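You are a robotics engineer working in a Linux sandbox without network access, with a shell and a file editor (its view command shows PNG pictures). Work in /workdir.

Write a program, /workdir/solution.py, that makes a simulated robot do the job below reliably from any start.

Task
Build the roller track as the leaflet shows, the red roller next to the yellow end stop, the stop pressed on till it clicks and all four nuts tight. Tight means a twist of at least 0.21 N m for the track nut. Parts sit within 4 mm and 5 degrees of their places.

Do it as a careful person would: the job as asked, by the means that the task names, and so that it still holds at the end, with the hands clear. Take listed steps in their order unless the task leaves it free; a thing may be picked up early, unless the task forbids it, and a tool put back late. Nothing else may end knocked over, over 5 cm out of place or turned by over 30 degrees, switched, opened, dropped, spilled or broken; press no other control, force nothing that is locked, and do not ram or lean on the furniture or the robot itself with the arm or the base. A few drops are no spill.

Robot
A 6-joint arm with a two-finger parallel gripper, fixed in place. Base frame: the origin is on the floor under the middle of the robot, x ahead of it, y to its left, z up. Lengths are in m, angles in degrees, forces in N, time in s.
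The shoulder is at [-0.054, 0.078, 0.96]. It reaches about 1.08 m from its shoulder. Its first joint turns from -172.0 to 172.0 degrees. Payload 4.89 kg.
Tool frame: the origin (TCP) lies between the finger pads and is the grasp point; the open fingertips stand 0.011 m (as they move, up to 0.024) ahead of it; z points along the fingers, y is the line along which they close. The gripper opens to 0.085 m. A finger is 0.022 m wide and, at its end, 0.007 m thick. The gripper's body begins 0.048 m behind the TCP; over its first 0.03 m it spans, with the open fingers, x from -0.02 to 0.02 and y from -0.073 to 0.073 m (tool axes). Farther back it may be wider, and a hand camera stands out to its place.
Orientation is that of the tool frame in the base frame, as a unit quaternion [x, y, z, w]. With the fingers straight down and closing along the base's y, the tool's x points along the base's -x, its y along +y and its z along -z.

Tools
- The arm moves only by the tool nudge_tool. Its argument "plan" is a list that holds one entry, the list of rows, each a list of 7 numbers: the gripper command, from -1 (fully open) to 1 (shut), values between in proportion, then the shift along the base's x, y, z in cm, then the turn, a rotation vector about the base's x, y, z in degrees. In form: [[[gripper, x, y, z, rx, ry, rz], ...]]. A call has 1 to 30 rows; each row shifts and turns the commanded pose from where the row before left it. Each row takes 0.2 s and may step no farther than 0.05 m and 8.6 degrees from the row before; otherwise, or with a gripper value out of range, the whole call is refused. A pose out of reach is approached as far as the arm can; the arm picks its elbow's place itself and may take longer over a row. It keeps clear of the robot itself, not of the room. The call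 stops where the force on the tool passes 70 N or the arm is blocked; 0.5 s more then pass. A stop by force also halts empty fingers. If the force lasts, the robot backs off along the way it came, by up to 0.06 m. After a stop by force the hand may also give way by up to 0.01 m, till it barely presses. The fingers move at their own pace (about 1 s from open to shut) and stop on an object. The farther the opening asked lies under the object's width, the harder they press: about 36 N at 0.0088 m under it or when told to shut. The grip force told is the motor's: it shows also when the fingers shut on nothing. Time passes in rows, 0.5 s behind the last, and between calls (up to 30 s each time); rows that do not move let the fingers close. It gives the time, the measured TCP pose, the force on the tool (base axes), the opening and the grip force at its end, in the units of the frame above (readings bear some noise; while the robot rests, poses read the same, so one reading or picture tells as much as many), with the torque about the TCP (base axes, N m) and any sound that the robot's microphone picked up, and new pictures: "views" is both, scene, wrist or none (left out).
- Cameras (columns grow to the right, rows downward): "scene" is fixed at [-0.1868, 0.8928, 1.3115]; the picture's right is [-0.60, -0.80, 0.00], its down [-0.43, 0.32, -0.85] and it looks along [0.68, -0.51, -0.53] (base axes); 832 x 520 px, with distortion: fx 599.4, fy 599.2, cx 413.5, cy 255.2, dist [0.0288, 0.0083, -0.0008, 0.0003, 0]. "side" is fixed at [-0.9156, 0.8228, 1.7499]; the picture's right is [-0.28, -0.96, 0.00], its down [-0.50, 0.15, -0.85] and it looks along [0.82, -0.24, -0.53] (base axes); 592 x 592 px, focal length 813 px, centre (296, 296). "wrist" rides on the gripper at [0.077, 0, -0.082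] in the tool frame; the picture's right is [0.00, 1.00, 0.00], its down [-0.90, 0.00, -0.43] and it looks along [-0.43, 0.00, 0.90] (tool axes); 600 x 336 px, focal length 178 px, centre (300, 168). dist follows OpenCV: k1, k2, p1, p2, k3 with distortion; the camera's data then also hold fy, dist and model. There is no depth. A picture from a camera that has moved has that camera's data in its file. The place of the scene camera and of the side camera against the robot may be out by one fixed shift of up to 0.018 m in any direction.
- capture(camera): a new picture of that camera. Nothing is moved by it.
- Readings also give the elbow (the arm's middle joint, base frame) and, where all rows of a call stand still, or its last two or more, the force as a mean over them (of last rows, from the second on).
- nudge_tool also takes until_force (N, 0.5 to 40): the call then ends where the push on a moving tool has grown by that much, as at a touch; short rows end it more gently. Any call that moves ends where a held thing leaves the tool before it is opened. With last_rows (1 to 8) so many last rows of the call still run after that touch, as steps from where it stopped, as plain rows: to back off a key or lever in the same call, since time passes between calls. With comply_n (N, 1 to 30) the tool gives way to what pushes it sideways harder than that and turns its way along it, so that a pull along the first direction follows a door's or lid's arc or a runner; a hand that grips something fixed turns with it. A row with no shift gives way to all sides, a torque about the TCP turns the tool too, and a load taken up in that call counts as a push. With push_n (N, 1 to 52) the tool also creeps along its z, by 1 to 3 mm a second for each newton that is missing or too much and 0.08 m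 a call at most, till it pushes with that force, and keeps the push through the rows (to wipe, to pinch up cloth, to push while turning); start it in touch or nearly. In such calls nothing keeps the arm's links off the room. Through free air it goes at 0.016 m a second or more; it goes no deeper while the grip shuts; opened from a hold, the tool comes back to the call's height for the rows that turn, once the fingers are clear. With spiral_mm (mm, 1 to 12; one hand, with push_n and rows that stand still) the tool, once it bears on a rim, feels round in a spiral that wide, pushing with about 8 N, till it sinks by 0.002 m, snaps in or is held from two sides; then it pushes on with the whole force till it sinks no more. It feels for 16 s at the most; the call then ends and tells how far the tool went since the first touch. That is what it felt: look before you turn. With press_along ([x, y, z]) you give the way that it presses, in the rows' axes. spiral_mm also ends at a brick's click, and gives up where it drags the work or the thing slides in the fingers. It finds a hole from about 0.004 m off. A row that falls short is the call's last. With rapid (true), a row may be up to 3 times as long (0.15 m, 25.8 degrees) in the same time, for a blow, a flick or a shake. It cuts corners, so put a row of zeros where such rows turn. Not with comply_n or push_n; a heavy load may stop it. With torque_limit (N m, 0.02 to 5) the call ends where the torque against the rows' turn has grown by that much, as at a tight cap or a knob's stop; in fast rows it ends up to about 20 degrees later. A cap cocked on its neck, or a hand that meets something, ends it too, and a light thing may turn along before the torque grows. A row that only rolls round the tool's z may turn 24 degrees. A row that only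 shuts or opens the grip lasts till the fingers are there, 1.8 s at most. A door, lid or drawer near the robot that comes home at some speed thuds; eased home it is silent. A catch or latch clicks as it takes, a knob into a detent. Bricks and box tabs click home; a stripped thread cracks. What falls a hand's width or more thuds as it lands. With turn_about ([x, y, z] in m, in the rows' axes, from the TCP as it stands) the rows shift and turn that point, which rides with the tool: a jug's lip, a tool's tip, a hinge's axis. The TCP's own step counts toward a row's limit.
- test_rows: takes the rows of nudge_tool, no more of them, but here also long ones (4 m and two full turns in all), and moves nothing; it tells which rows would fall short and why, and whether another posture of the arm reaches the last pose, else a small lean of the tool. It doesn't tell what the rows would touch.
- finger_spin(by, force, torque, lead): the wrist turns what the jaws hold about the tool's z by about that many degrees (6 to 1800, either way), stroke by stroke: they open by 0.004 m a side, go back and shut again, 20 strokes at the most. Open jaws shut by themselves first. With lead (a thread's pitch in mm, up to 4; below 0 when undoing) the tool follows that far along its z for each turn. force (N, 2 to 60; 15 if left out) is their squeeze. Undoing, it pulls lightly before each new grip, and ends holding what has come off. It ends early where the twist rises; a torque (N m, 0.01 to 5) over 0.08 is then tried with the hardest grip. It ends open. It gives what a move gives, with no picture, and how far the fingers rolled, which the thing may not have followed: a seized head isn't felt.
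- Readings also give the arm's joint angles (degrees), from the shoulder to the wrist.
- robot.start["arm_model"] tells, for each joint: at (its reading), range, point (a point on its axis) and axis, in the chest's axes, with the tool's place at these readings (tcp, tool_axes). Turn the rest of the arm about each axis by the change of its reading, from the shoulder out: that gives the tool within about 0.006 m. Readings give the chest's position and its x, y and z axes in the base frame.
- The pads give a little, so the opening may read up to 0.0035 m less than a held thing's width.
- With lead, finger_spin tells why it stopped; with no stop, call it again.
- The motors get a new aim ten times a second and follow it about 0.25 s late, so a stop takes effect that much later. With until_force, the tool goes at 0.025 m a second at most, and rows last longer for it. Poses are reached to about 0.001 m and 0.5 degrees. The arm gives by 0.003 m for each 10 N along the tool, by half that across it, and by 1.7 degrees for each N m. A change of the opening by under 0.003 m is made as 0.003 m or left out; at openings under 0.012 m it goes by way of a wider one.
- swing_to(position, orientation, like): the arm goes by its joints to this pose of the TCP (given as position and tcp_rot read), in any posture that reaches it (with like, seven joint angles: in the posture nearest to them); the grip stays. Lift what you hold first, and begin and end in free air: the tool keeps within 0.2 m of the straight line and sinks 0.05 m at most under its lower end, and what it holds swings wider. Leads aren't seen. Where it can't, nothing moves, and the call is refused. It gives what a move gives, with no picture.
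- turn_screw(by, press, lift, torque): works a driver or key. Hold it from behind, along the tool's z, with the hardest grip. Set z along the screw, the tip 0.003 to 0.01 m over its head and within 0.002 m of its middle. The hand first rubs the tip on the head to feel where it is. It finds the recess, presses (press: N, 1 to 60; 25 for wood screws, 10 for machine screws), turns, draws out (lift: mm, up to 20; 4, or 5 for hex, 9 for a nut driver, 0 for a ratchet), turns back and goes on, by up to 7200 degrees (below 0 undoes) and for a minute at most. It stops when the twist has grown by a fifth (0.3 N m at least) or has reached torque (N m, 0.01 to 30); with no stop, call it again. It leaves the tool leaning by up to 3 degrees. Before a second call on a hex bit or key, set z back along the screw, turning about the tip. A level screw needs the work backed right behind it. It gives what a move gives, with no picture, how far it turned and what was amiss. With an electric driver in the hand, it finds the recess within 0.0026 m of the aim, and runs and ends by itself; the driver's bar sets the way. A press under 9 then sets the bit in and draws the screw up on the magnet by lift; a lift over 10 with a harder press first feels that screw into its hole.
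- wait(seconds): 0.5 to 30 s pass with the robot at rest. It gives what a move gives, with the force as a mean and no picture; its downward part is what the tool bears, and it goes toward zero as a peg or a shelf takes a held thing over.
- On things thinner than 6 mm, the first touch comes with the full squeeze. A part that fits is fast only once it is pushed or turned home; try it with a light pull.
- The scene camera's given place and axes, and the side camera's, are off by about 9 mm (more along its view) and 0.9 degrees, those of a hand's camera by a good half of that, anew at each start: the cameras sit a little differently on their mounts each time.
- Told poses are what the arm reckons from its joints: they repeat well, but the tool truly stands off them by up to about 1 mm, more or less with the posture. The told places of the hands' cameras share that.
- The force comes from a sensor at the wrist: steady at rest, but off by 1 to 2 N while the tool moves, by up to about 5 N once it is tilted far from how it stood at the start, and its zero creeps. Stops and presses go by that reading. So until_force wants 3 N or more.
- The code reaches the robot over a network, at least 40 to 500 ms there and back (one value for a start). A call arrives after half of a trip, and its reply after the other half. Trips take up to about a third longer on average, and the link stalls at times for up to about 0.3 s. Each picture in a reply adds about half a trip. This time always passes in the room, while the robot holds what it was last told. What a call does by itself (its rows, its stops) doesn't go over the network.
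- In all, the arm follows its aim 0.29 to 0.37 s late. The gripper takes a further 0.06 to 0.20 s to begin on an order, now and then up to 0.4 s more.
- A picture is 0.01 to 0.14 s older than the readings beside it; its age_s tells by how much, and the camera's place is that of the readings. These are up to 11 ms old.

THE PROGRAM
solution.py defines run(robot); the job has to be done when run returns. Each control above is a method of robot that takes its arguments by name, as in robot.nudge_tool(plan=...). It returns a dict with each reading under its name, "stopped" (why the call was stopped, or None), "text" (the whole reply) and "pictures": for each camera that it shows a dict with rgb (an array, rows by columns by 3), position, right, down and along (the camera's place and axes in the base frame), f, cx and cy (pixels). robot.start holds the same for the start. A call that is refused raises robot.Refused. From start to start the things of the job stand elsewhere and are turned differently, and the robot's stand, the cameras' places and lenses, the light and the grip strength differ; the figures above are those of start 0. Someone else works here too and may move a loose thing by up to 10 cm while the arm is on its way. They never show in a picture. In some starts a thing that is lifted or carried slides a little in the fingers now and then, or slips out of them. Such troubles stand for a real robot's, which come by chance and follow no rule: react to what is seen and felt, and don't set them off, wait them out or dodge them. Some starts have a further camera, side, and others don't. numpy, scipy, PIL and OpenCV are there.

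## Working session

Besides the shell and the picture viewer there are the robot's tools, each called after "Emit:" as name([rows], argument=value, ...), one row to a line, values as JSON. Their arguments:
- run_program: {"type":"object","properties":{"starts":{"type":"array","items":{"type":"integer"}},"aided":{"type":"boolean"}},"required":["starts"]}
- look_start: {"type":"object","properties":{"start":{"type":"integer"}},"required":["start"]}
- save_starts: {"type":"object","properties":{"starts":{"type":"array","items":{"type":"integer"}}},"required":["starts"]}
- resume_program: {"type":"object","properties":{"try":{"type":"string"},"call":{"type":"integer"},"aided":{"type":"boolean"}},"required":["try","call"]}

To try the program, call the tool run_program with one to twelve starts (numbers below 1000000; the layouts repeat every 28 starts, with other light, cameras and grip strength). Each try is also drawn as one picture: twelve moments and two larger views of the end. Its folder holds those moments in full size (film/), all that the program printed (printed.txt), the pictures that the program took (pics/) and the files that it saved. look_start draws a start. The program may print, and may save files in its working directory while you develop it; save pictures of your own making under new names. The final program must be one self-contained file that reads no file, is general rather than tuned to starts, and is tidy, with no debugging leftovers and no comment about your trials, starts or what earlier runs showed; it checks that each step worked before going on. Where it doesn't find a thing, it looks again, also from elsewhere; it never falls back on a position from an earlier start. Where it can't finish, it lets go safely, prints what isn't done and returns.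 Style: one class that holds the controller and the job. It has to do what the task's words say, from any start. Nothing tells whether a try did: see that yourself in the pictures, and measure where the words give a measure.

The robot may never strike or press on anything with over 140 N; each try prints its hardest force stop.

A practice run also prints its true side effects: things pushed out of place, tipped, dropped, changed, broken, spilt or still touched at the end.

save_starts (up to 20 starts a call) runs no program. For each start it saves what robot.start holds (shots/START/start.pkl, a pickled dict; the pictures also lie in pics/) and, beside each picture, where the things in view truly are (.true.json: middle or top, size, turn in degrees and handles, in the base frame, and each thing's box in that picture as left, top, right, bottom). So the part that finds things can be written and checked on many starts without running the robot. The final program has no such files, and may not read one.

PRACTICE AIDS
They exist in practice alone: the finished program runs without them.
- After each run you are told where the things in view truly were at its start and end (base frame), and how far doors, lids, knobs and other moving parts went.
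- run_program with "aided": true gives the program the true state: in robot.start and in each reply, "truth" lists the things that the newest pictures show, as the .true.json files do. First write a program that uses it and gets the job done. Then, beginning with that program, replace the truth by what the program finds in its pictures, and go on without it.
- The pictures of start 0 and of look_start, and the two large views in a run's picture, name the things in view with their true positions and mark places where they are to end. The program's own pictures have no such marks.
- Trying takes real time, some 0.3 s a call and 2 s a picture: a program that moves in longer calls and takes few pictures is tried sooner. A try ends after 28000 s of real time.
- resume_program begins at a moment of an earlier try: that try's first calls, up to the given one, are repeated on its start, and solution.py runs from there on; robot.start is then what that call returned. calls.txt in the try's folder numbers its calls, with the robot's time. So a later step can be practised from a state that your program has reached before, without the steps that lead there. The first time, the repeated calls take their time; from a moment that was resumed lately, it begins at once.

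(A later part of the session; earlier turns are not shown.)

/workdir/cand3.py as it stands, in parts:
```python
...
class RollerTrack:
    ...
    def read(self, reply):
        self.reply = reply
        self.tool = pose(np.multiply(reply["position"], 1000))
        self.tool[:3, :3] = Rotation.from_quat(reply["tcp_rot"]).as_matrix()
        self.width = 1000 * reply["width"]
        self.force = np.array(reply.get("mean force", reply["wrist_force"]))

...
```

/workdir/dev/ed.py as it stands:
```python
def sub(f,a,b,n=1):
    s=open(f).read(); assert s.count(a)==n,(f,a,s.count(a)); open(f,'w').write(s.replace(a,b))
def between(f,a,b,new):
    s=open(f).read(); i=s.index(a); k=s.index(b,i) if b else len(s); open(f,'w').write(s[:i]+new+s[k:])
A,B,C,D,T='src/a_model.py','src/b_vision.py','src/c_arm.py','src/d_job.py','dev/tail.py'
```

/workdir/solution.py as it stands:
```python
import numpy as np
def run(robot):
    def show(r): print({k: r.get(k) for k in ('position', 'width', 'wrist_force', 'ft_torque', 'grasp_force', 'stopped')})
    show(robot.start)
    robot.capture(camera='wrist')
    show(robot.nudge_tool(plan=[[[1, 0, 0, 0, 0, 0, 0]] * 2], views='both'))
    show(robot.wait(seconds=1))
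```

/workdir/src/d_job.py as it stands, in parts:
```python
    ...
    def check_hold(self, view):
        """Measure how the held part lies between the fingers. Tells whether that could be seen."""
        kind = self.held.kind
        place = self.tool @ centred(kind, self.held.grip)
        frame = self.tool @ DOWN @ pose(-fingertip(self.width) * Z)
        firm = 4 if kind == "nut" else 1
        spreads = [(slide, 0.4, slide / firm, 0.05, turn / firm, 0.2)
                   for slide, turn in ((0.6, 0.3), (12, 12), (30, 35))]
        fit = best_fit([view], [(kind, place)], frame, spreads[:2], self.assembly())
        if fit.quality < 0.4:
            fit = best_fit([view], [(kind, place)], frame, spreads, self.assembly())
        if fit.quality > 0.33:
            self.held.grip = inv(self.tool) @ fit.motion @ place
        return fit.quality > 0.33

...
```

```bash
cd /workdir && sed -n 330,750p src/d_job.py
```

```text
        self.held.home = self.tool @ self.held.grip
        self.move(shifted(self.aim, 25 * Z))

    def nearest(self, kind):
        """The loose part of a kind that is best to take next; one on the track comes first."""
        def cost(part):
            return (min(self.grasp_for(part)[0], 100) + 0.05 * gap(bulk(*part), [("bed", self.bed)])
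                    - 50 * self.on_track(part))

        return min(self.loose_parts(kind), key=cost)

    def on_track(self, part):
        points = apply(inv(self.bed), bulk(*part))
        return bool(((abs(points[:, :2]) < (155, 100)).all(1) & (points[:, 2] > 7)).any())

    def let_go(self):
        """Open the fingers and draw them off the part."""
        opening, self.held = self.held.opening, None
        self.grip(opening)
        self.move(shifted(self.aim, -25 * self.aim[:3, 2]))

    def free_spots(self, avoid):
        """Places on the table's front half with room for the held part and for the hand, each
        with a cost. A long part fits few of them, so more are given."""
        points, room = self.room
        size = norm(SHAPES[self.held.kind].size)
        need = min(size / 2 + 20, 70)
        local = apply(inv(self.table), points)
        reach = norm((points - self.links.shoulder)[:, :2], axis=1)
        keep = (room > need / 2) & (local[:, 1] < -20) & (reach > 400) & (reach < 850)
        points, room = points[keep], room[keep]
        if not len(points):
            raise RuntimeError(f"there is no room to put the {self.held.kind} down")
        track = distances(points, [("bed", self.bed), *avoid])
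        room = np.min([room, track - 15, distances(points, self.loose)], axis=0)
        costs = (0.02 * norm(points - self.tool[:3, 3], axis=1) - np.minimum(room, need)
                 - 0.3 * np.minimum(track, 2 * need)) / 3
        spots = []
        while len(spots) < 4 + size / 8 and costs.min() < np.inf:
            spots.append((costs.min(), points[costs.argmin()]))
            costs[norm(points - spots[-1][1], axis=1) < 35] = np.inf
        return spots

    def set_aside(self, flip=False, avoid=()):
        """Set the held part on a free spot of the table, tipped by a quarter turn if asked, and
        so that it can be tipped further if it has to be."""
        kind, held = self.held.kind, self.held
        tool = inv(footing(kind, held.home)[0]) @ held.home @ inv(held.grip)
        lean = np.degrees(np.arcsin(tool[2, 0]))
        best = np.inf, held.home
        for (cost, spot), turn in product(self.free_spots(avoid), range(-135, 136, 15)):
            place = squared(hand(spot, self.outward(spot) + turn, lean - 90 * flip) @ held.grip, Z)
            place[:3, 3] = spot + footing(kind, place)[1][2] / 2 * Z
            cost += 0.01 * abs(turn) + self.overhang(kind, place)
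            if cost < best[0]:
                cost += self.crowding(place @ inv(held.grip), held.opening, self.obstacles())
            if cost < best[0] and place[2, 2] < 0.7:
                tipping = [self.grasp_for((kind, place @ pose(roll=roll)), True)[0]
                           for roll in ((0, 180) if kind == "stop" else (0,))]
                cost += sum(effort if effort < 10 else 40 for effort in tipping)
            best = min(best, (cost, place), key=lambda option: option[0])
        part = self.put_down(best[1])
        if held.askew:
            self.loose.pop()
            self.survey()
            return self.nearest(kind)
        return part

    def overhang(self, kind, place, part=None):
        """A cost for a place on the table: high where a part would not lie on bare table."""
        points, room = self.room
        body = bulk(kind, place)
        under = distances(points + (place[2, 3] - self.table[2, 3]) * Z, [(kind, place)]) < 10
        return (room[under] < 1).sum() + max(0, 15 - gap(body, self.others(part)))

    def put_down(self, place):
        """Lower the held part to a pose till it rests, and let go."""
        kind, held = self.held.kind, self.held
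        tool = place @ inv(held.grip)
        self.travel(shifted(tool, 30 * Z))
        self.move(shifted(tool, 16 * Z))
        self.feel(shifted(tool, -60 * Z), 4, 3)
        part = kind, unrolled(kind, self.tool @ held.grip)
        part[1][2, 3] = place[2, 3]
        self.let_go()
        self.loose.append(part)
        return part

    # ---- Turning parts upright ----

    def find_holes(self, part):
        """Look at one narrow face of the stop, and turn its frame so that the holes lie at -z."""
        place, outward = part[1], self.outward(part[1][:3, 3])
        if (2 * Z - toward(outward)) @ place[:3, 2] > 0:
            place[:] = place @ pose(roll=180)
        if abs(place[2, 2]) > 0.7:
            goal = self.viewpoint(place[:3, 3], outward, 0, 230)
        else:
            goal = self.viewpoint(place[:3, 3], bearing(place[:3, 2]), -35, 210)
        self.travel(goal)
        view = self.look(goal)
        self.sight(part, view)
        spots = [(x, 0, -31) for x in (-PEG_Y, PEG_Y, -10, 0, 10)]
        levels = rgb_at(view, apply(place, spots))[:, 0]
        if levels[:2].mean() > 0.7 * levels[2:].mean():
            place[:] = place @ pose(roll=180)

    def upright(self, kind):
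        """A loose part of a kind that lies the right way up; it is tipped over till it does."""
        part = self.nearest(kind)
        for _ in range(8):
            flat, place = self.lies_flat(part), part[1]
            if kind == "stop" and flat and abs(place[2, 1]) < 0.7:
                self.find_holes(part)
            if place[2, 2] > 0.7 and (flat or kind not in ("nut", "stop")):
                return part
            flip = flat and self.grasp_for(part, True)[0] < 12
            self.take(part, flip)
            part = self.set_aside(flip)
        raise RuntimeError(f"the {kind} could not be turned upright")

    # ---- Building in ----

    def hand_over(self, point, heading):
        """The upright tool pose at a point, along a heading or against it, as suits the arm."""
        return min((hand(point, heading + turn) for turn in (0, 180)),
                   key=lambda place: abs(self.posture(place)[2]))

    def tool_for(self, seat, height):
        """The tool pose that has the held part a height over a seat on the bed."""
        return shifted(self.bed @ seat, height * Z) @ inv(self.held.grip)

    def end_heights(self, seat):
        """How high the held part's ends are over their seat."""
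        half = SHAPES[self.held.kind].size[0] * 0.45 * X
        return apply(inv(self.bed @ seat) @ self.tool @ self.held.grip, [half, -half])[:, 2]

    def hover(self, seat, height):
        """Hold the part over its seat, measuring both in one picture."""
        view = self.look(self.tool_for(seat, height))
        self.verify_hold(view)
        self.track([view])

    def insert(self, seat):
        """Bring the held part to a seat and lower it in."""
        kind = self.held.kind
        entry = HANDLING[kind].entry
        seat = min((seat @ pose(yaw=yaw) for yaw in ((0,) if kind == "nut" else (0, 180))),
                   key=lambda seat: abs(self.posture(self.tool_for(seat, 0))[2])
                   + 500 * (not self.reaches(self.tool_for(seat, 60), 2)))
        self.travel(self.tool_for(seat, entry + 30), verify=True)
        self.hover(seat, entry + 30)
        for x, y in ((0, 0), (0, 0), (1, 1), (-1, -1)):
            self.hover(seat, entry + 6)
            aim = seat @ pose((x, y, 0))
            self.settle(self.tool_for(aim, entry + 4))
            if self.lower(aim):
                return
            self.wiggle(0.8, entry + 6 - min(*self.end_heights(seat), entry))
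        raise RuntimeError(f"the {kind} does not go in")

    def lower(self, seat):
        """Lower the held part from just over the track. Tells whether it got down to its seat."""
        handling = HANDLING[self.held.kind]

        def down_to(height, force=4):
            sink = max(0, self.end_heights(seat).mean() - height)
            self.feel(shifted(self.aim, -sink * Z), force, 3)

        def is_under(height):
            self.check_hold(self.look())
            return self.end_heights(seat).max() < max(height, handling.slack)

        if self.held.kind == "nut":
            down_to(6)
            if self.end_heights(seat).mean() > handling.slack:
                self.send([self.aim], 2, push_n=5, spiral_mm=5, press_along=[0, 0, -1])
                self.aim = self.tool
            return self.end_heights(seat).mean() < handling.slack + 1
        for height in handling.catches:
            down_to(height - 2)
            for size in (1, 1.8):
                self.wiggle(size)
                down_to(self.end_heights(seat).mean() - 5)
                if is_under(height - 3):
                    break
            else:
                return False
        for _ in range(2):
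            down_to(-3, 6)
            if is_under(0):
                return True
        return False

    def bed_in(self, seat):
        """Feel that both ends of a bar are down; rub one that is not over the stud's shoulder."""
        for x in (-112, 112):
            for size in (1.2, 1.6, 2, 2.4, 0):
                height = self.touch(apply(self.bed @ seat, (x, 0, 3)))
                if height < 3 or not size:
                    break
                self.wiggle(size)
            if abs(height) > 3:
                raise RuntimeError("the bar does not lie on its rail")

    def tighten(self, seat, tips):
        """Run the nut between the fingertips down its stud, stroke by stroke, and pull it tight."""
        outward, width = self.outward(tips), SHAPES["nut"].size[1]

        def at(turn):
            return hand(tips + fingertip(width) * Z, outward + turn)

        def turn_to(end, opening, **options):
            """Work the fingers, then turn the hand. Tells whether it got to the end."""
            start = wrap(bearing(-self.aim[:3, 0]) - outward)
            turns = np.linspace(start, end, int(abs(end - start) / 24.5) + 2)[1:]
            self.opening = opening
            if self.send([self.aim, *map(at, turns)], rapid=True, **options):
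                return True
            self.aim = self.tool
            return False

        self.grip(38)
        self.move(at(wrap(bearing(-self.aim[:3, 0]) - outward)))
        for _ in range(10):
            tips[2] = max(tips[2] - 2, self.bed[2, 3] + 47)
            turn_to(120, 38)
            free = turn_to(-120, 0, torque_limit=0.2)
            if abs(self.width - width) > 1.5:
                raise RuntimeError("the nut is not on its stud")
            if not free:
                break
        tips[2] = self.bed[2, 3] + 47
        for torque in (0.36, 0.36, 0.36, 0.32, 0.28):
            turn_to(0, 38)
            self.read(self.robot.finger_spin(by=90, torque=torque, lead=1))
            self.aim = self.tool
            if "torque asked" in (self.reply["stopped"] or ""):
                break
        else:
            raise RuntimeError("the nut did not get tight")
        if self.touch(apply(self.bed @ seat, 8 * Z)) > 3.5:
            raise RuntimeError("the nut is not all the way down")

    def press(self, seat):
        """Press the stop down with the shut fingertips till it clicks."""
        if not -3 < self.touch(apply(self.bed @ seat, 31 * Z)) < HANDLING["stop"].slack:
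            raise RuntimeError("the stop is not on its pegs")
        while not self.clicked:
            sunk = (self.tool - self.aim)[2, 3]
            if self.force[2] > 56 or sunk > 30 or not self.send([shifted(self.aim, -2 * Z)], 2):
                self.aim = self.tool
                raise RuntimeError("the stop did not click")

    def confirm(self, kind, seat):
        """See from above that a rail or roller sits in its seat."""
        view = self.look(self.within_reach(shifted(self.aim, 65 * Z)))
        self.track([view], fresh=[(kind, self.bed @ seat)])
        place = self.bed @ seat
        fit = best_fit([view], [(kind, place)], place,
                       [(1, 1, 1, 0.2, 0.2, 0.3), (5, 5, 20, 1, 5, 2)], self.assembly())
        if fit.quality < 0.35 or not self.sits_at((kind, fit.motion @ place), seat, 4.5):
            raise RuntimeError(f"the {kind} does not sit right")

    # ---- Making room ----

    def plan_pull(self):
        """The shift that brings the far studs within reach of the upright tool and meets the
        fewest things; the beds along its way; and the small things that are in that way."""
        def suffices(pull):
            return all(self.reaches(hand(stud + pull, self.outward(stud)), 14 if pull.any() else 8)
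                       for stud in apply(self.bed, [(x, y, 130) for x, y in STUDS]))

        def in_the_way(part, beds):
            now = gap(bulk(*part), [("bed", self.bed)])
            return gap(bulk(*part), beds) < min(now - 4, 16 if part[0] == "nut" else 26)

        plans = []
        for angle in range(-30, 31, 10):
            way, length = toward(bearing(self.front()[:3, 1]) + 180 + angle), 0
            while not suffices(length * way):
                length += 4
            beds = [("bed", shifted(self.bed, share * length * way)) for share in (0.3, 0.6, 1)]
            blockers = [part for part in self.loose if in_the_way(part, beds)]
            small = [part for part in blockers if part[0] in ("nut", "stop")]
            cost = 20 * len(blockers) - 19 * len(small) + length / 50 + abs(angle) / 60
            plans.append((cost, length * way, beds, small))
        return min(plans, key=lambda plan: plan[0])[1:]

    def make_room(self, kind):
        """Take other parts off the track. While it is bare but for its rails, and the arm can't
        reach all studs, clear the way and pull it nearer."""
        def cost(part):
            return self.grasp_for(part)[0] - 5 * (part[0] == "stop")

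        for _ in range(12):
            only_rails = len(self.built) in (2, 3)
            pull, beds, blockers = self.plan_pull() if only_rails else (0 * Z, [], [])
            blockers += [part for part in self.loose
                         if self.on_track(part) and (part[0] != kind or pull.any())]
            if blockers:
                self.take(min(blockers, key=cost))
                self.set_aside(avoid=beds)
            elif pull.any():
                self.pull_bed(pull)
            else:
                return
        raise RuntimeError("the bed could not be drawn within reach")

    def pull_bed(self, pull):
        def grasp(height):
            rail = self.bed @ self.built[1][1]
            point = apply(rail, (height - 3 + fingertip(20)) * Z)
            return self.hand_over(point, bearing(rail[:3, 0]))

        self.opening = 36
        self.travel(grasp(70))
        self.track([self.look(grasp(70))])
        self.move(grasp(28))
        if self.feel(grasp(0), 6, 6):
            raise RuntimeError("something is in the way to the rail")
        self.grip(0)
        before = self.tool
        self.send(self.line_to(shifted(self.aim, pull), 7), 1)
        self.aim = self.tool
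        self.bed = shifted(self.bed, (self.tool - before)[:3, 3] * (1, 1, 0))
        self.grip(36)
        self.track([self.look(shifted(self.aim, 100 * Z))])

    # ---- The job ----

    def steps(self):
        """The leaflet's steps, each as the kind of part and its seat."""
        far = np.sign(self.bed[:3, 1] @ self.table[:3, 1]) * STUD_Y
        return [
            *(("rail", pose((0, y, 23))) for y in (-far, far)),
            *(("roller", pose((x, 0, 32), 90)) for x in SLOTS[:-1]),
            ("red roller", pose((SLOTS[-1], 0, 32), 90)),
            *(("bar", pose((0, y, 41))) for y in (far, -far)),
            *(("nut", pose((*stud, 52), bearing(stud))) for stud in STUDS),
            ("stop", pose((PEG_X, 0, 39), 90))]

    def fit(self, kind, seat):
        """Build one part in. After a mishap it may lie in its seat already."""
        rest = [part for part in self.loose
                if part[0] != kind or not self.sits_at(part, seat, HANDLING[kind].slack)]
        if len(rest) < len(self.loose):
            self.loose, self.opening = rest, 40
            place = self.bed @ seat
            above = self.hand_over(apply(place, (SHAPES[kind].size[2] / 2 + 40) * Z),
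                                   bearing(place[:3, 0]))
            self.travel(above)
            self.track([self.look(above)], fresh=[(kind, place)])
            tips = apply(self.bed @ seat, Z)
        else:
            self.make_room(kind)
            self.take(self.upright(kind))
            self.insert(seat)
            tips = apply(self.tool @ self.held.grip, -3 * Z)
            if kind != "nut":
                self.let_go()
            self.held = None
        if kind == "bar":
            self.bed_in(seat)
        elif kind == "nut":
            self.tighten(seat, tips)
        elif kind == "stop":
            self.press(seat)
        else:
            self.confirm(kind, seat)
        self.built.append((kind, seat))

    def free_the_hand(self):
        """Put back what is held, or else open the fingers off whatever is between them."""
        if self.held:
            self.put_down(self.held.home)
        elif self.opening < self.width - 3:
            self.grip(self.width + 10)

    def attempt(self, kind, seat):
        """Fit a part, looking over the table afresh after each mishap."""
        for tries in range(TRIES):
            try:
                if tries or not self.surveys:
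                    self.free_the_hand()
                    self.survey([(kind, seat)])
                return self.fit(kind, seat)
            except (RuntimeError, self.robot.Refused) as trouble:
                print(f"Fitting a {kind}: {trouble}.")
        raise RuntimeError(f"a {kind} could not be fitted")

    def withdraw(self):
        """Let go of what is held, if need be right below the hand, and lift the hand clear."""
        with suppress(RuntimeError, self.robot.Refused):
            self.free_the_hand()
        with suppress(RuntimeError, self.robot.Refused):
            if self.held:
                self.feel(shifted(self.aim, -300 * Z))
                self.let_go()
        with suppress(RuntimeError, self.robot.Refused):
            if self.table is not None:
                self.rise(200)

    def build(self):
        """Do the whole job, or as much of it as can be done."""
        try:
            self.find_bed()
            self.calibrate()
            for kind, seat in self.steps():
                self.attempt(kind, seat)
        except (RuntimeError, self.robot.Refused) as trouble:
            left = {kind: handling.count - sum(name == kind for name, _ in self.built)
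                    for kind, handling in HANDLING.items()}
            print(f"Not done, as {trouble}. Still to be fitted:",
                  ", ".join(f"{count} x {kind}" for kind, count in left.items() if count))
        finally:
            self.withdraw()


def run(robot):
    RollerTrack(robot).build()
```

```bash
cd /workdir && cat src/c_arm.py; cat final.sh mk.sh
```

```text
class RollerTrack:
    """The arm's controller and the job."""

    def __init__(self, robot):
        self.robot = robot
        self.read(robot.start)
        self.aim = self.tool
        self.opening = 85.0
        self.mount, self.gain = np.eye(4), np.ones(3)
        self.bed = self.table = self.table_end = self.room = None
        self.built = [("bed", np.eye(4))]
        self.loose, self.bumps = [], []
        self.surveys = 0
        self.held, self.clicked = None, False
        self.links = self.measure_links(robot.start)

    # ---- The arm ----

    @staticmethod
    def measure_links(start):
        model = start["arm_model"]
        points = 1000 * (np.array(model["point"]) + start["chest position"])
        tcp = 1000 * (np.array(model["tcp"]) + start["chest position"])
        axis, fingers = np.array(model["axis"][1]), np.array(model["axis"][6])
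        flat = points - np.outer(points @ axis, axis)
        tool = (tcp - points[5]) @ fingers
        wrist = tcp - tool * fingers
        return SimpleNamespace(
            shoulder=np.r_[points[0, :2], points[1, 2]], tool=tool,
            arm=norm(flat[3] - flat[1]) + norm(flat[4] - flat[3]),
            aside=(wrist - points[0]) @ axis, wrist=norm(wrist - wrist @ axis * axis - flat[4]))

    def wrist_joints(self, place):
        """For a tool pose: the wrist's joints and the forearm's end; the first joint's angle."""
        links, fingers = self.links, place[:3, 2]
        wrist = place[:3, 3] - links.tool * fingers
        way = (wrist - links.shoulder)[:2]
        first = bearing(way) - np.degrees(np.arcsin(links.aside / max(norm(way), 200)))
        aside = toward(first + 90)
        inner = wrist - links.wrist * np.cross(fingers, aside) / norm(np.cross(fingers, aside))
        return np.array([wrist, inner, inner - links.aside * aside]), first

    def posture(self, place):
        """For a tool pose: how much farther the arm could stretch, its first and its last joint."""
        (wrist, inner, forearm), first = self.wrist_joints(place)
        back, out = place[:3, 0], wrist - inner
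        spare = self.links.arm - norm(forearm - self.links.shoulder)
        return spare, first, bearing((-back @ out, np.cross(back, out) @ place[:3, 2]))

    def reaches(self, place, spare=6):
        stretch, _, last = self.posture(place)
        return stretch > spare and abs(last) < 168

    def outward(self, point):
        return bearing(point - self.links.shoulder)

    def within_reach(self, place, spare=6):
        """The pose, drawn toward the robot as far as is needed to reach it."""
        for _ in range(6):
            lack = max(0, spare - self.posture(place)[0])
            place = shifted(place, -lack * toward(self.outward(place[:3, 3])))
        return place

    def read(self, reply):
        self.reply = reply
        self.tool = pose(np.multiply(reply["position"], 1000))
        self.tool[:3, :3] = Rotation.from_quat(reply["tcp_rot"]).as_matrix()
        self.width = 1000 * reply["width"]
        self.force = np.array(reply.get("mean force", reply["wrist_force"]))

    def send(self, path, rest=0, **options):
        """One call through a list of poses. Tells whether all of it ran."""
        rows, last = [], self.aim
        for place in [*path, *[path[-1]] * rest]:
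            row = [1 - self.opening / 42.5, *(place - last)[:3, 3] / 10, *turn_between(last, place)]
            rows.append([round(float(value), 5) for value in row])
            last = place
        self.read(self.robot.nudge_tool(plan=[rows], **options))
        self.aim = last
        self.clicked |= "heard: snap" in self.reply["text"]
        if self.held and self.width < self.held.width:
            self.held, self.aim = None, self.tool
            raise RuntimeError("it slipped out of the fingers")
        return not self.reply["stopped"] and "out of reach" not in self.reply["text"]

    def line_to(self, goal, step):
        """Poses on the straight way to the goal, turning the way that the last joint allows."""
        start = self.aim
        (_, first, last), (_, new_first, new_last) = self.posture(start), self.posture(goal)
        swing = wrap(new_first - first) - (new_last - last)
        swing += wrap(bearing(goal[:3, 1]) - bearing(start[:3, 1]) - swing)
        lean = turn_between(start, pose(yaw=-swing) @ goal)
        way = (goal - start)[:3, 3]
        count = int(max(norm(way) / step, np.hypot(swing, norm(lean)) / 8)) + 1
        path = []
        for share in np.arange(1, count + 1) / count:
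            place = pose(yaw=share * swing) @ twist(np.r_[0, 0, 0, share * lean]) @ start
            place[:3, 3] = start[:3, 3] + share * way
            path.append(place)
        return path

    def move(self, goal, rest=0, **options):
        """Move through free air, bending the way inward where it would leave the arm's reach.
        Where the arm meets something, it backs off and keeps the place in mind."""
        start = self.aim
        for _ in range(2):
            path, last = [], self.aim
            for place in self.line_to(goal, 28 if self.held else 42):
                place = self.within_reach(place, 2)
                count = int(norm((place - last)[:3, 3]) / 48) + 1
                path += [blend(last, place, (index + 1) / count) for index in range(count)]
                last = place
            while len(path) > 27 and self.send(path[:27]):
                path = path[27:]
            if len(path) <= 27 and self.send(path, rest, **options):
                return
            self.aim = self.tool
            if self.reply["stopped"]:
                self.bumps += [("pin", pose(joint)) for joint in self.wrist_joints(self.tool)[0]]
                self.send(self.line_to(start, 15)[:4])
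                self.aim = self.tool
                raise RuntimeError("the arm met something on its way")
        raise RuntimeError("the arm did not get where it was sent")

    def settle(self, goal):
        """Move to a pose exactly, correcting by the readings."""
        for _ in range(4):
            self.move(goal, 2)
            self.aim = blend(self.aim, self.tool, 0.6)
            if norm((self.tool - goal)[:2, 3]) + 2 * norm(turn_between(self.tool, goal)) < 1.3:
                break

    def feel(self, goal, force=4, step=5, **options):
        """Move slowly and straight until something pushes back. Tells whether something did."""
        start, path = self.aim, self.line_to(goal, step)
        for first in range(0, len(path), 28):
            if not self.send(path[first:first + 28], until_force=force, **options):
                way = (goal - start)[:3, 3]
                share = np.clip((self.tool - start)[:3, 3] @ way / (way @ way + 1e-9), 0, 1)
                self.aim = blend(start, goal, share)
                return True
        return False

    def wiggle(self, size, rise=-1.4):
        """Sweep the hand to and fro by a hair as it sinks or rises, so that a hole finds its stud
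        or comes free of it."""
        sweep = [(0, 1.5), (0, -1.5), (0.9, -1.5), (0.9, 1.5), (-0.9, 1.5), (-0.9, -1.5), (0, 0)]
        offsets = np.c_[size * np.repeat(sweep, 2, axis=0), np.linspace(0, rise, 15)[1:]]
        self.send([shifted(self.aim, self.bed[:3, :3] @ offset) for offset in offsets])

    def touch(self, point):
        """Set the shut fingertips down on a point. Tells how much higher they met something."""
        goal = hand(point + fingertip(0) * Z, bearing(-self.aim[:3, 0]))
        self.move(shifted(self.aim, max(0, (goal - self.aim)[2, 3] + 45) * Z))
        if self.opening:
            self.grip(0)
        self.settle(shifted(goal, 25 * Z))
        self.feel(shifted(goal, -5 * Z), 4, 3)
        return (self.tool - goal)[2, 3]

    def grip(self, opening, **options):
        self.opening = float(np.clip(opening, 0, 85))
        self.send([self.aim], 1, **options)

    def rise(self, height):
        """Go straight up till the TCP is at least that high over the table."""
        lift = self.table[2, 3] + height - self.aim[2, 3]
        if lift > 1:
            self.move(self.within_reach(shifted(self.aim, lift * Z)))

    # ---- Looking ----

    def view(self):
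        """The hand camera's picture of the last call."""
        return make_view(self.reply["pictures"]["wrist"], self.mount, self.gain,
                         self.tool, self.width)

    def look(self, goal=None):
        self.move(self.aim if goal is None else goal, 3, views="wrist")
        if goal is not None:
            self.aim = blend(self.aim, self.tool, 0.8)
        return self.view()

    def viewpoint(self, point, heading, pitch, distance):
        """A tool pose from which the hand camera has a point in its clear field. Where that is
        out of reach, it is swung about the point toward the robot."""
        place = hand((0, 0, 0), heading, pitch)
        place = shifted(place, -apply(place, (-0.2 * X + 0.98 * Z) * distance + (77, 0, -82)))
        for _ in range(16):
            if self.posture(shifted(place, point))[0] < 6:
                place = twist(np.r_[0, 0, 0, 2.5 * toward(self.outward(point) - 90)]) @ place
        return self.within_reach(shifted(place, point))

    def front(self):
        """The bed's frame, turned so that its y points away from the robot."""
        away = self.bed[:3, 1] @ (self.bed[:3, 3] - self.links.shoulder) > 0
        return self.bed @ pose(yaw=0 if away else 180)

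    def find_bed(self):
        """Find the bed roughly, in the first pictures or else by looking round."""
        heights = np.arange(-400, -39, 20) + self.links.shoulder[2]
        finds = [seek_bed(make_view(picture, np.eye(4), 1, self.tool if name == "wrist" else None),
                          heights) for name, picture in self.robot.start["pictures"].items()]
        guesses = [place for place, fit in sorted(finds, key=lambda find: -find[1].quality)
                   if fit.quality > 0.45]
        self.move(self.within_reach(shifted(self.aim, max(0, 1080 - self.aim[2, 3]) * Z)))
        goals = [self.viewpoint(place[:3, 3], self.outward(place[:3, 3]), -10, 420)
                 for place in guesses]
        ahead = self.outward(self.aim[:3, 3])
        goals += [hand(self.links.shoulder + 550 * toward(angle) + 150 * Z, angle, -20)
                  for angle in np.clip(ahead + np.array([0, -30, -60, -90, 0, 30, 60]), -130, 130)]
        for goal in goals:
            place, fit = seek_bed(self.look(goal), heights)
            if fit.quality > 0.6:
                self.bed = levelled(place, place[2, 3])
                return
        raise RuntimeError("the bed was not found")

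    def calibrate(self):
        """Look at the bed from several sides to learn its pose and the camera's own."""
        for _ in range(3):
            shots = []
            for turn, pitch, distance in ((0, -10, 330), (0, -35, 300), (80, -20, 260),
                                          (80, 15, 250), (0, 0, 240), (-80, 15, 250),
                                          (-80, -20, 260)):
                heading = bearing(self.front()[:3, 1]) + turn
                view = self.look(self.viewpoint(self.bed[:3, 3], heading, pitch, distance))
                place, fit = seek_bed(view, self.bed[2, 3] + np.array([-20, 0, 20]))
                if fit.quality > 0.6:
                    self.bed = levelled(place, place[2, 3])
                    if not shots:
                        self.balance(view)
                    shots += fit.outlines
            if len(shots) >= 5:
                mount, bed, miss = solve_mount(shots, self.bed)
                if miss < 0.55:
                    self.mount, self.bed = mount, bed
                    self.table = self.front()
                    return
        raise RuntimeError("the bed was not seen well enough to measure it")

    def balance(self, view):
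        """Set the camera's colour gains by the bed's grey."""
        grid = np.mgrid[-120:121:10, -70:71:10, 8:9].reshape(3, -1).T
        where = cells(view, project(view, apply(self.bed, grid[abs(grid[:, 1]) > 30])))
        self.gain = self.gain * BED_RGB / np.median(view.rgb[where][~view.hidden[where]], axis=0)
cd /workdir; cat src/a_model.py src/b_vision.py src/c_arm.py src/d_job.py > solution.py; python -m py_compile solution.py && wc -l solution.py && md5sum solution.py
# mk.sh [RUN CALL [recover]]
cd /workdir; cat src/a_model.py src/b_vision.py src/c_arm.py src/d_job.py dev/tail.py > solution.py
if [ -n "$1" ]; then python - "$@" <<'PY'
import sys,pickle,glob,zlib,base64
d=glob.glob('runs/'+sys.argv[1]+'*')[0];n=int(sys.argv[2]);b=pickle.load(open(d+'/states.pkl','rb'))[n]
s=open('solution.py').read().replace('#RESUME#',f"import zlib, base64\nRESUME = ({n}, zlib.decompress(base64.b64decode({base64.b64encode(zlib.compress(b))!r})), {len(sys.argv)>3})")
open('solution.py','w').write(s);print(d)
PY
fi
sed -i "s/^#OPTIONS#/$OPT/" solution.py; python -m py_compile solution.py && wc -l solution.py
```

```bash
cd /workdir && cp -r src src_bak7 && python - <<'E'
exec(open('dev/ed.py').read())
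sub(D,"""        spreads = [(slide, 0.4, slide / firm, 0.05, turn / firm, 0.2)
                   for slide, turn in ((0.6, 0.3), (12, 12), (30, 35))]
""","""        spreads = [(slide, aside, slide / firm, 0.05, turn / firm, 0.2)
                   for slide, aside, turn in ((0.6, 0.4, 0.3), (12, 1.3, 12), (30, 1.3, 35))]
""")
E
sh final.sh; awk 'length>100' solution.py; cat src/a_model.py
```

```text
1802 solution.py
d5f1f545f508df03615235eb1e3483e3  solution.py
"""Build the roller track: rails, rollers, keeper bars, nuts and end stop.

Lengths are in mm and angles in degrees. A pose is a 4 x 4 matrix in the base frame. The bed's
frame lies on the table under its middle, x along the arrow. A part's frame lies in its middle,
x along its length and z up as it is built in; the fingers close along its y.
"""
from contextlib import suppress
from itertools import product
from types import SimpleNamespace

import cv2
import numpy as np
from numpy.linalg import inv, norm
from scipy.optimize import least_squares
from scipy.spatial import KDTree
from scipy.spatial.transform import Rotation

X, Y, Z = np.eye(3)
DOWN = np.diag([-1.0, 1.0, -1.0, 1.0])
COLOURS = ("grey", "yellow", "blue", "red", "white", "steel", "black")
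BED_RGB = np.array([112.0, 114.0, 128.0])
ARROW = np.array([(-60, -8), (18, -8), (18, -23), (61, 0), (18, 23), (18, 8), (-60, 8)], float)
STUD_X, STUD_Y, STUD_TOP = 136, 88, 58
PEG_X, PEG_Y, PEG_TOP = 141, 26, 30
TRIES = 12
FLIP = 55
SLOTS = 43 * (np.arange(6) - 2.5)


def pose(point=(0, 0, 0), yaw=0, pitch=0, roll=0):
    matrix = np.eye(4)
    matrix[:3, :3] = Rotation.from_euler("ZYX", [yaw, pitch, roll], degrees=True).as_matrix()
    matrix[:3, 3] = point
    return matrix


def twist(step):
    """The pose made of a shift and a rotation vector."""
    matrix = np.eye(4)
    matrix[:3, :3] = Rotation.from_rotvec(step[3:], degrees=True).as_matrix()
    matrix[:3, 3] = step[:3]
    return matrix


def apply(matrix, points):
    return np.asarray(points, float) @ matrix[:3, :3].T + matrix[:3, 3]


def turn_between(start, end):
    return Rotation.from_matrix(end[:3, :3] @ start[:3, :3].T).as_rotvec(degrees=True)


def blend(start, end, share):
    place = twist(np.r_[0, 0, 0, share * turn_between(start, end)]) @ start
    place[:3, 3] = (start + share * (end - start))[:3, 3]
    return place


def bearing(vector):
    return np.degrees(np.arctan2(vector[1], vector[0]))


def toward(angle):
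    return np.array([np.cos(np.radians(angle)), np.sin(np.radians(angle)), 0.0])


def wrap(angle):
    return (angle + 180) % 360 - 180


def ramp(value, zero, one):
    return np.clip((value - zero) / (one - zero), 0, 1)


def ranked(finds):
    """Finds, each of which begins with its score, the best first."""
    return sorted(finds, key=lambda find: -find[0])


def fingertip(opening):
    """How far the fingertips stand ahead of the TCP; they swing on 57 mm links."""
    return np.sqrt(57.15 ** 2 - (opening / 2 - 5.7) ** 2) - 32.7


def corners(low, high):
    return np.array(list(product(*zip(low, high))), float)


def edge_rows(points, first, second, first_width, second_width, colour):
    """Points on an edge, each with the normals and the widths of the two faces that meet there."""
    rows = np.zeros((len(points), 12))
    rows[:, :3], rows[:, 3:6], rows[:, 6:9] = points, first, second
    rows[:, 9:] = first_width, second_width, COLOURS.index(colour)
    return rows


def line_edge(start, end, *faces):
    count = int(max(4, norm(np.subtract(end, start)) / 7))
    return edge_rows(np.linspace(start, end, count + 2)[1:-1], *faces)


def ring_edge(centre, axis, radius, face, depth, colour, hole=False):
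    """Points on a circle between a flat face and a round one, which have the given widths."""
    angles = np.linspace(0, 2 * np.pi, 12 if hole else 24, endpoint=False)[:, None]
    radial = np.cos(angles) * Y + np.sin(angles) * np.cross(axis, Y)
    return edge_rows(centre + radius * radial, axis, -radial if hole else radial,
                     face, depth, colour)


def box_edges(size, colour, centre=(0, 0, 0)):
    axes, rows = np.eye(3), []
    for k, a, b in product(range(3), (-1, 1), (-1, 1)):
        i, j = (k + 1) % 3, (k + 2) % 3
        middle = centre + (a * axes[i] + b * axes[j]) * size / 2
        half = axes[k] * size / 2
        rows.append(line_edge(middle - half, middle + half, a * axes[i], b * axes[j],
                              size[j], size[i], colour))
    return np.vstack(rows)


def make_shapes():
    """For each kind of part: its size, colour and edges; the ways it can rest, each as the height
    of its middle, its pitch and its roll; and if it is round, its axis and its barrel's ends."""
    shapes = {}

    def add(kind, size, colour, edges, rests, axis=None, barrel=None):
        shapes[kind] = SimpleNamespace(size=np.array(size, float), colour=colour, rests=rests,
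                                       edges=np.vstack(edges), axis=axis, barrel=barrel)

    def holes(height, colour):
        return [ring_edge((x, 0, height), Z, 3.6, 6, 0, colour, True) for x in (-STUD_X, STUD_X)]

    arrow = []
    for start, end in zip(ARROW, np.roll(ARROW, -1, axis=0)):
        outward = toward(bearing(end - start) - 90)
        arrow.append(line_edge([*start, 8], [*end, 8], Z, outward, 16, 0, "yellow"))
    add("bed", (310, 200, 16), "grey", [box_edges((310, 200, 8), "grey", 4 * Z), *arrow], [])

    rail = box_edges((300, 20, 30), "blue")
    in_slot = (abs(rail[:, :1] - SLOTS).min(axis=1) < 8) & (rail[:, 2] > 14)
    lips = []
    for x, side in product(SLOTS, (X, -X)):
        lip, foot = x * X + 6.5 * side + 15 * Z, x * X + 4.5 * side + 13 * Z
        lips += [line_edge(lip - 10 * Y, lip + 10 * Y, side + 0.2 * Z, -side, 30, 0, "blue"),
                 line_edge(foot - 10 * Y, foot + 10 * Y, -side, Z, 8, 0, "blue")]
    add("rail", (300, 20, 30), "blue", [rail[~in_slot], *lips, *holes(15, "blue")],
        [(15, 0, 0), (10, 0, 90)])
    add("bar", (300, 20, 6), "steel", [box_edges((300, 20, 6), "steel"), *holes(3, "steel")],
        [(15, 0, 0)])
    for kind, colour in (("roller", "white"), ("red roller", "red")):
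        ends = [ring_edge(77 * axis, axis, 12, 0, 154, colour) for axis in (X, -X)]
        add(kind, (154, 28, 28), colour, ends, [(20, 0, 0)], X, (-75, 75))
    knob = [ring_edge(8 * Z, Z, 13.6, 13.6, 11, "black"),
            ring_edge(8 * Z, Z, 3.75, 6, 0, "black", True),
            ring_edge(-3 * Z, -Z, 13.6, 13.6, 11, "black")]
    boss = [ring_edge(-8 * Z, -Z, 8, 8, 0, "yellow"),
            ring_edge(-8 * Z, -Z, 4, 6, 0, "yellow", True)]
    add("nut", (27.6, 27.6, 16), "black", knob + boss, [(8, 0, 0)], Z, (-2, 7.5))
    add("stop", (84, 18, 62), "yellow", [box_edges((84, 18, 62), "yellow")],
        [(9, 0, 90), (42, 90, 0), (31, 0, 0)])
    shapes["pin"] = SimpleNamespace(size=np.array([8.0, 8.0, 60.0]), axis=Z)
    shapes["axle"] = SimpleNamespace(size=np.array([196.0, 10.0, 16.0]), axis=X)
    return shapes


SHAPES = make_shapes()
STUDS = list(product((-STUD_X, STUD_X), (-STUD_Y, STUD_Y)))
PINS = ([pose((x, y, STUD_TOP - 30)) for x, y in STUDS]
        + [pose((PEG_X, y, PEG_TOP - 30)) for y in (-PEG_Y, PEG_Y)])

# For each kind of part: how many there are; how far under its top and how far from its middle the
# fingertips may take it; and how high over its seat it meets the track, can catch on a stud's
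# tip or shoulder, and may be let go.
HANDLING = {
    kind: SimpleNamespace(count=count, depths=depths, offsets=offsets,
                          entry=entry, catches=catches, slack=slack)
    for kind, count, depths, offsets, entry, catches, slack in (
        ("rail", 2, (18, 12), (0, 25, 50), 50, (50, 37), 4),
        ("roller", 5, (22, 18), (0, 20, 40), 20, (), 4),
        ("red roller", 1, (22, 18), (0, 20, 40), 20, (), 4),
        ("bar", 2, (9.5, 6), (43, 0, 86), 20, (20, 7), 13),
        ("nut", 4, (11, 8), (0,), 14, (), 10),
        ("stop", 1, (19, 12), (0, 18), 22, (22,), 6))}


def distances(points, parts):
    """How far each point is from the nearest of parts, given as (kind, pose); below 0 inside."""
    least = np.full(len(points), np.inf)
    for kind, place in parts:
        shape, local = SHAPES[kind], abs(apply(inv(place), points))
        over = local - shape.size / 2
        if shape.axis is not None:
            radial = norm(local * (1 - shape.axis), axis=1) - shape.size[1] / 2
            over = np.c_[over @ shape.axis, radial]
        least = np.minimum(least, norm(over.clip(0), axis=1) + over.max(1).clip(max=0))
    return least


def gap(points, parts):
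    return distances(points, parts).min()


def lattice(box, count):
    """Points on the lines between a box's corners."""
    first, second = np.triu_indices(len(box), 1)
    return np.linspace(box[first], box[second], count).reshape(-1, 3)


def bulk(kind, place):
    half = SHAPES[kind].size / 2
    return apply(place, lattice(corners(-half, half), 12))


def footing(kind, place):
    """A part's frame as it lies, with z upward and y the way to grip it; and its size in it."""
    shape, up = SHAPES[kind], np.argmax(abs(place[2, :3]))
    along, across = sorted({0, 1, 2} - {up},
                           key=lambda axis: -shape.size[axis] if shape.axis is None else axis == 1)
    frame = place.copy()
    frame[:3, 0], frame[:3, 2] = place[:3, along], place[:3, up] * np.sign(place[2, up])
    frame[:3, 1] = np.cross(frame[:3, 2], frame[:3, 0])
    return frame, shape.size[[along, across, up]]


def unrolled(kind, place):
    """The pose of a round part, turned about its axis till its y lies level."""
    axis = SHAPES[kind].axis
    if axis is None:
        return place
    x, y, z = place[:3, :3] @ axis
    pitch = np.arctan2(-z, np.hypot(x, y)) if axis[0] else np.arctan2(np.hypot(x, y), z)
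    return pose(place[:3, 3], bearing((x, y)), np.degrees(pitch))


def clashes(kind, place, others):
    """Whether a part would stick deep in the other parts."""
    half = SHAPES[kind].size / 2
    core = half - half.min()
    return gap(apply(place, lattice(corners(-core, core), 20)), others) < half.min() - 5


def squared(place, axis):
    """The pose, turned about its own origin till its nearest axis lies along the given one."""
    shares = axis @ place[:3, :3]
    nearest = np.argmax(abs(shares))
    turn = np.cross(place[:3, nearest] * np.sign(shares[nearest]), axis)
    turn *= np.degrees(np.arcsin(min(norm(turn), 1))) / (norm(turn) + 1e-12)
    result = twist(np.r_[0, 0, 0, turn]) @ place
    result[:3, 3] = place[:3, 3]
    return result


def centred(kind, grip):
    """A part's pose in the tool frame, as the flat fingers force it to be."""
    axis = SHAPES[kind].axis
    if axis is None:
        result = squared(grip, Y)
    else:
        x, _, z = grip[:3, :3] @ axis
        pitch = 180 + wrap(2 * bearing((x, -z))) / 2 if axis[0] else bearing((z, x))
        result = pose(grip[:3, 3], 0, pitch)
    result[1, 3] = 0
    return result
```

```bash
cd /workdir && timeout 560 python dev/r4.py 2>&1 | tail -20
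```

```text
129 90 True (999, '->', [240, -184, -11], [14.0, 5.0]) (4, '->', [320, -192, 164], [0.0, 0.0])
129 -90 True (999, '->', [240, -184, 169], [14.0, 0.0]) (4, '->', [320, -192, -16], [0.0, 0.0])
132 90 True (999, '->', [-321, -181, 26], [7.0, 0.0]) (4, '->', [-353, -197, -167], [0.0, 0.0])
132 -90 True (108, '->', [-321, -181, -154], [7.0, 0.0]) (4, '->', [-353, -197, 13], [0.0, 0.0])
134 -90 True (32, '->', [331, -219, 16], [20.0, 0.0]) (4, '->', [404, -197, 12], [0.0, 0.0])
137 90 True (999, '->', [304, -221, -1], [7.0, 0.0]) (4, '->', [343, -232, 176], [0.0, 0.0])
141 90 True (999, '->', [-283, -196, 31], [7.0, 0.0]) (4, '->', [-259, -179, -167], [0.0, 0.0])
142 90 True (999, '->', [-284, -173, 35], [18.0, 0.0]) (4, '->', [-346, -189, -170], [0.0, 0.0])
142 -90 True (95, '->', [-284, -173, -145], [18.0, 0.0]) (4, '->', [-346, -189, 10], [0.0, 0.0])
144 90 True (999, '->', [113, -139, 33], [24.0, 0.0]) (9, '->', [-219, -254, -164], [3.0, 0.0])
144 -90 True (81, '->', [210, -142, 101], [35.0, 0.0]) (4, '->', [-219, -254, 16], [3.0, 0.0])
145 90 True (999, '->', [-276, -192, 27], [5.0, 0.0]) (4, '->', [-292, -192, -167], [0.0, 0.0])
145 -90 True (36, '->', [-276, -192, -153], [5.0, 0.0]) (4, '->', [-292, -192, 13], [0.0, 0.0])
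0 42 163.64079523086548
```

```bash
cd /workdir && sh final.sh && cp solution.py cand4.py
```

```text
1802 solution.py
d5f1f545f508df03615235eb1e3483e3  solution.py
```

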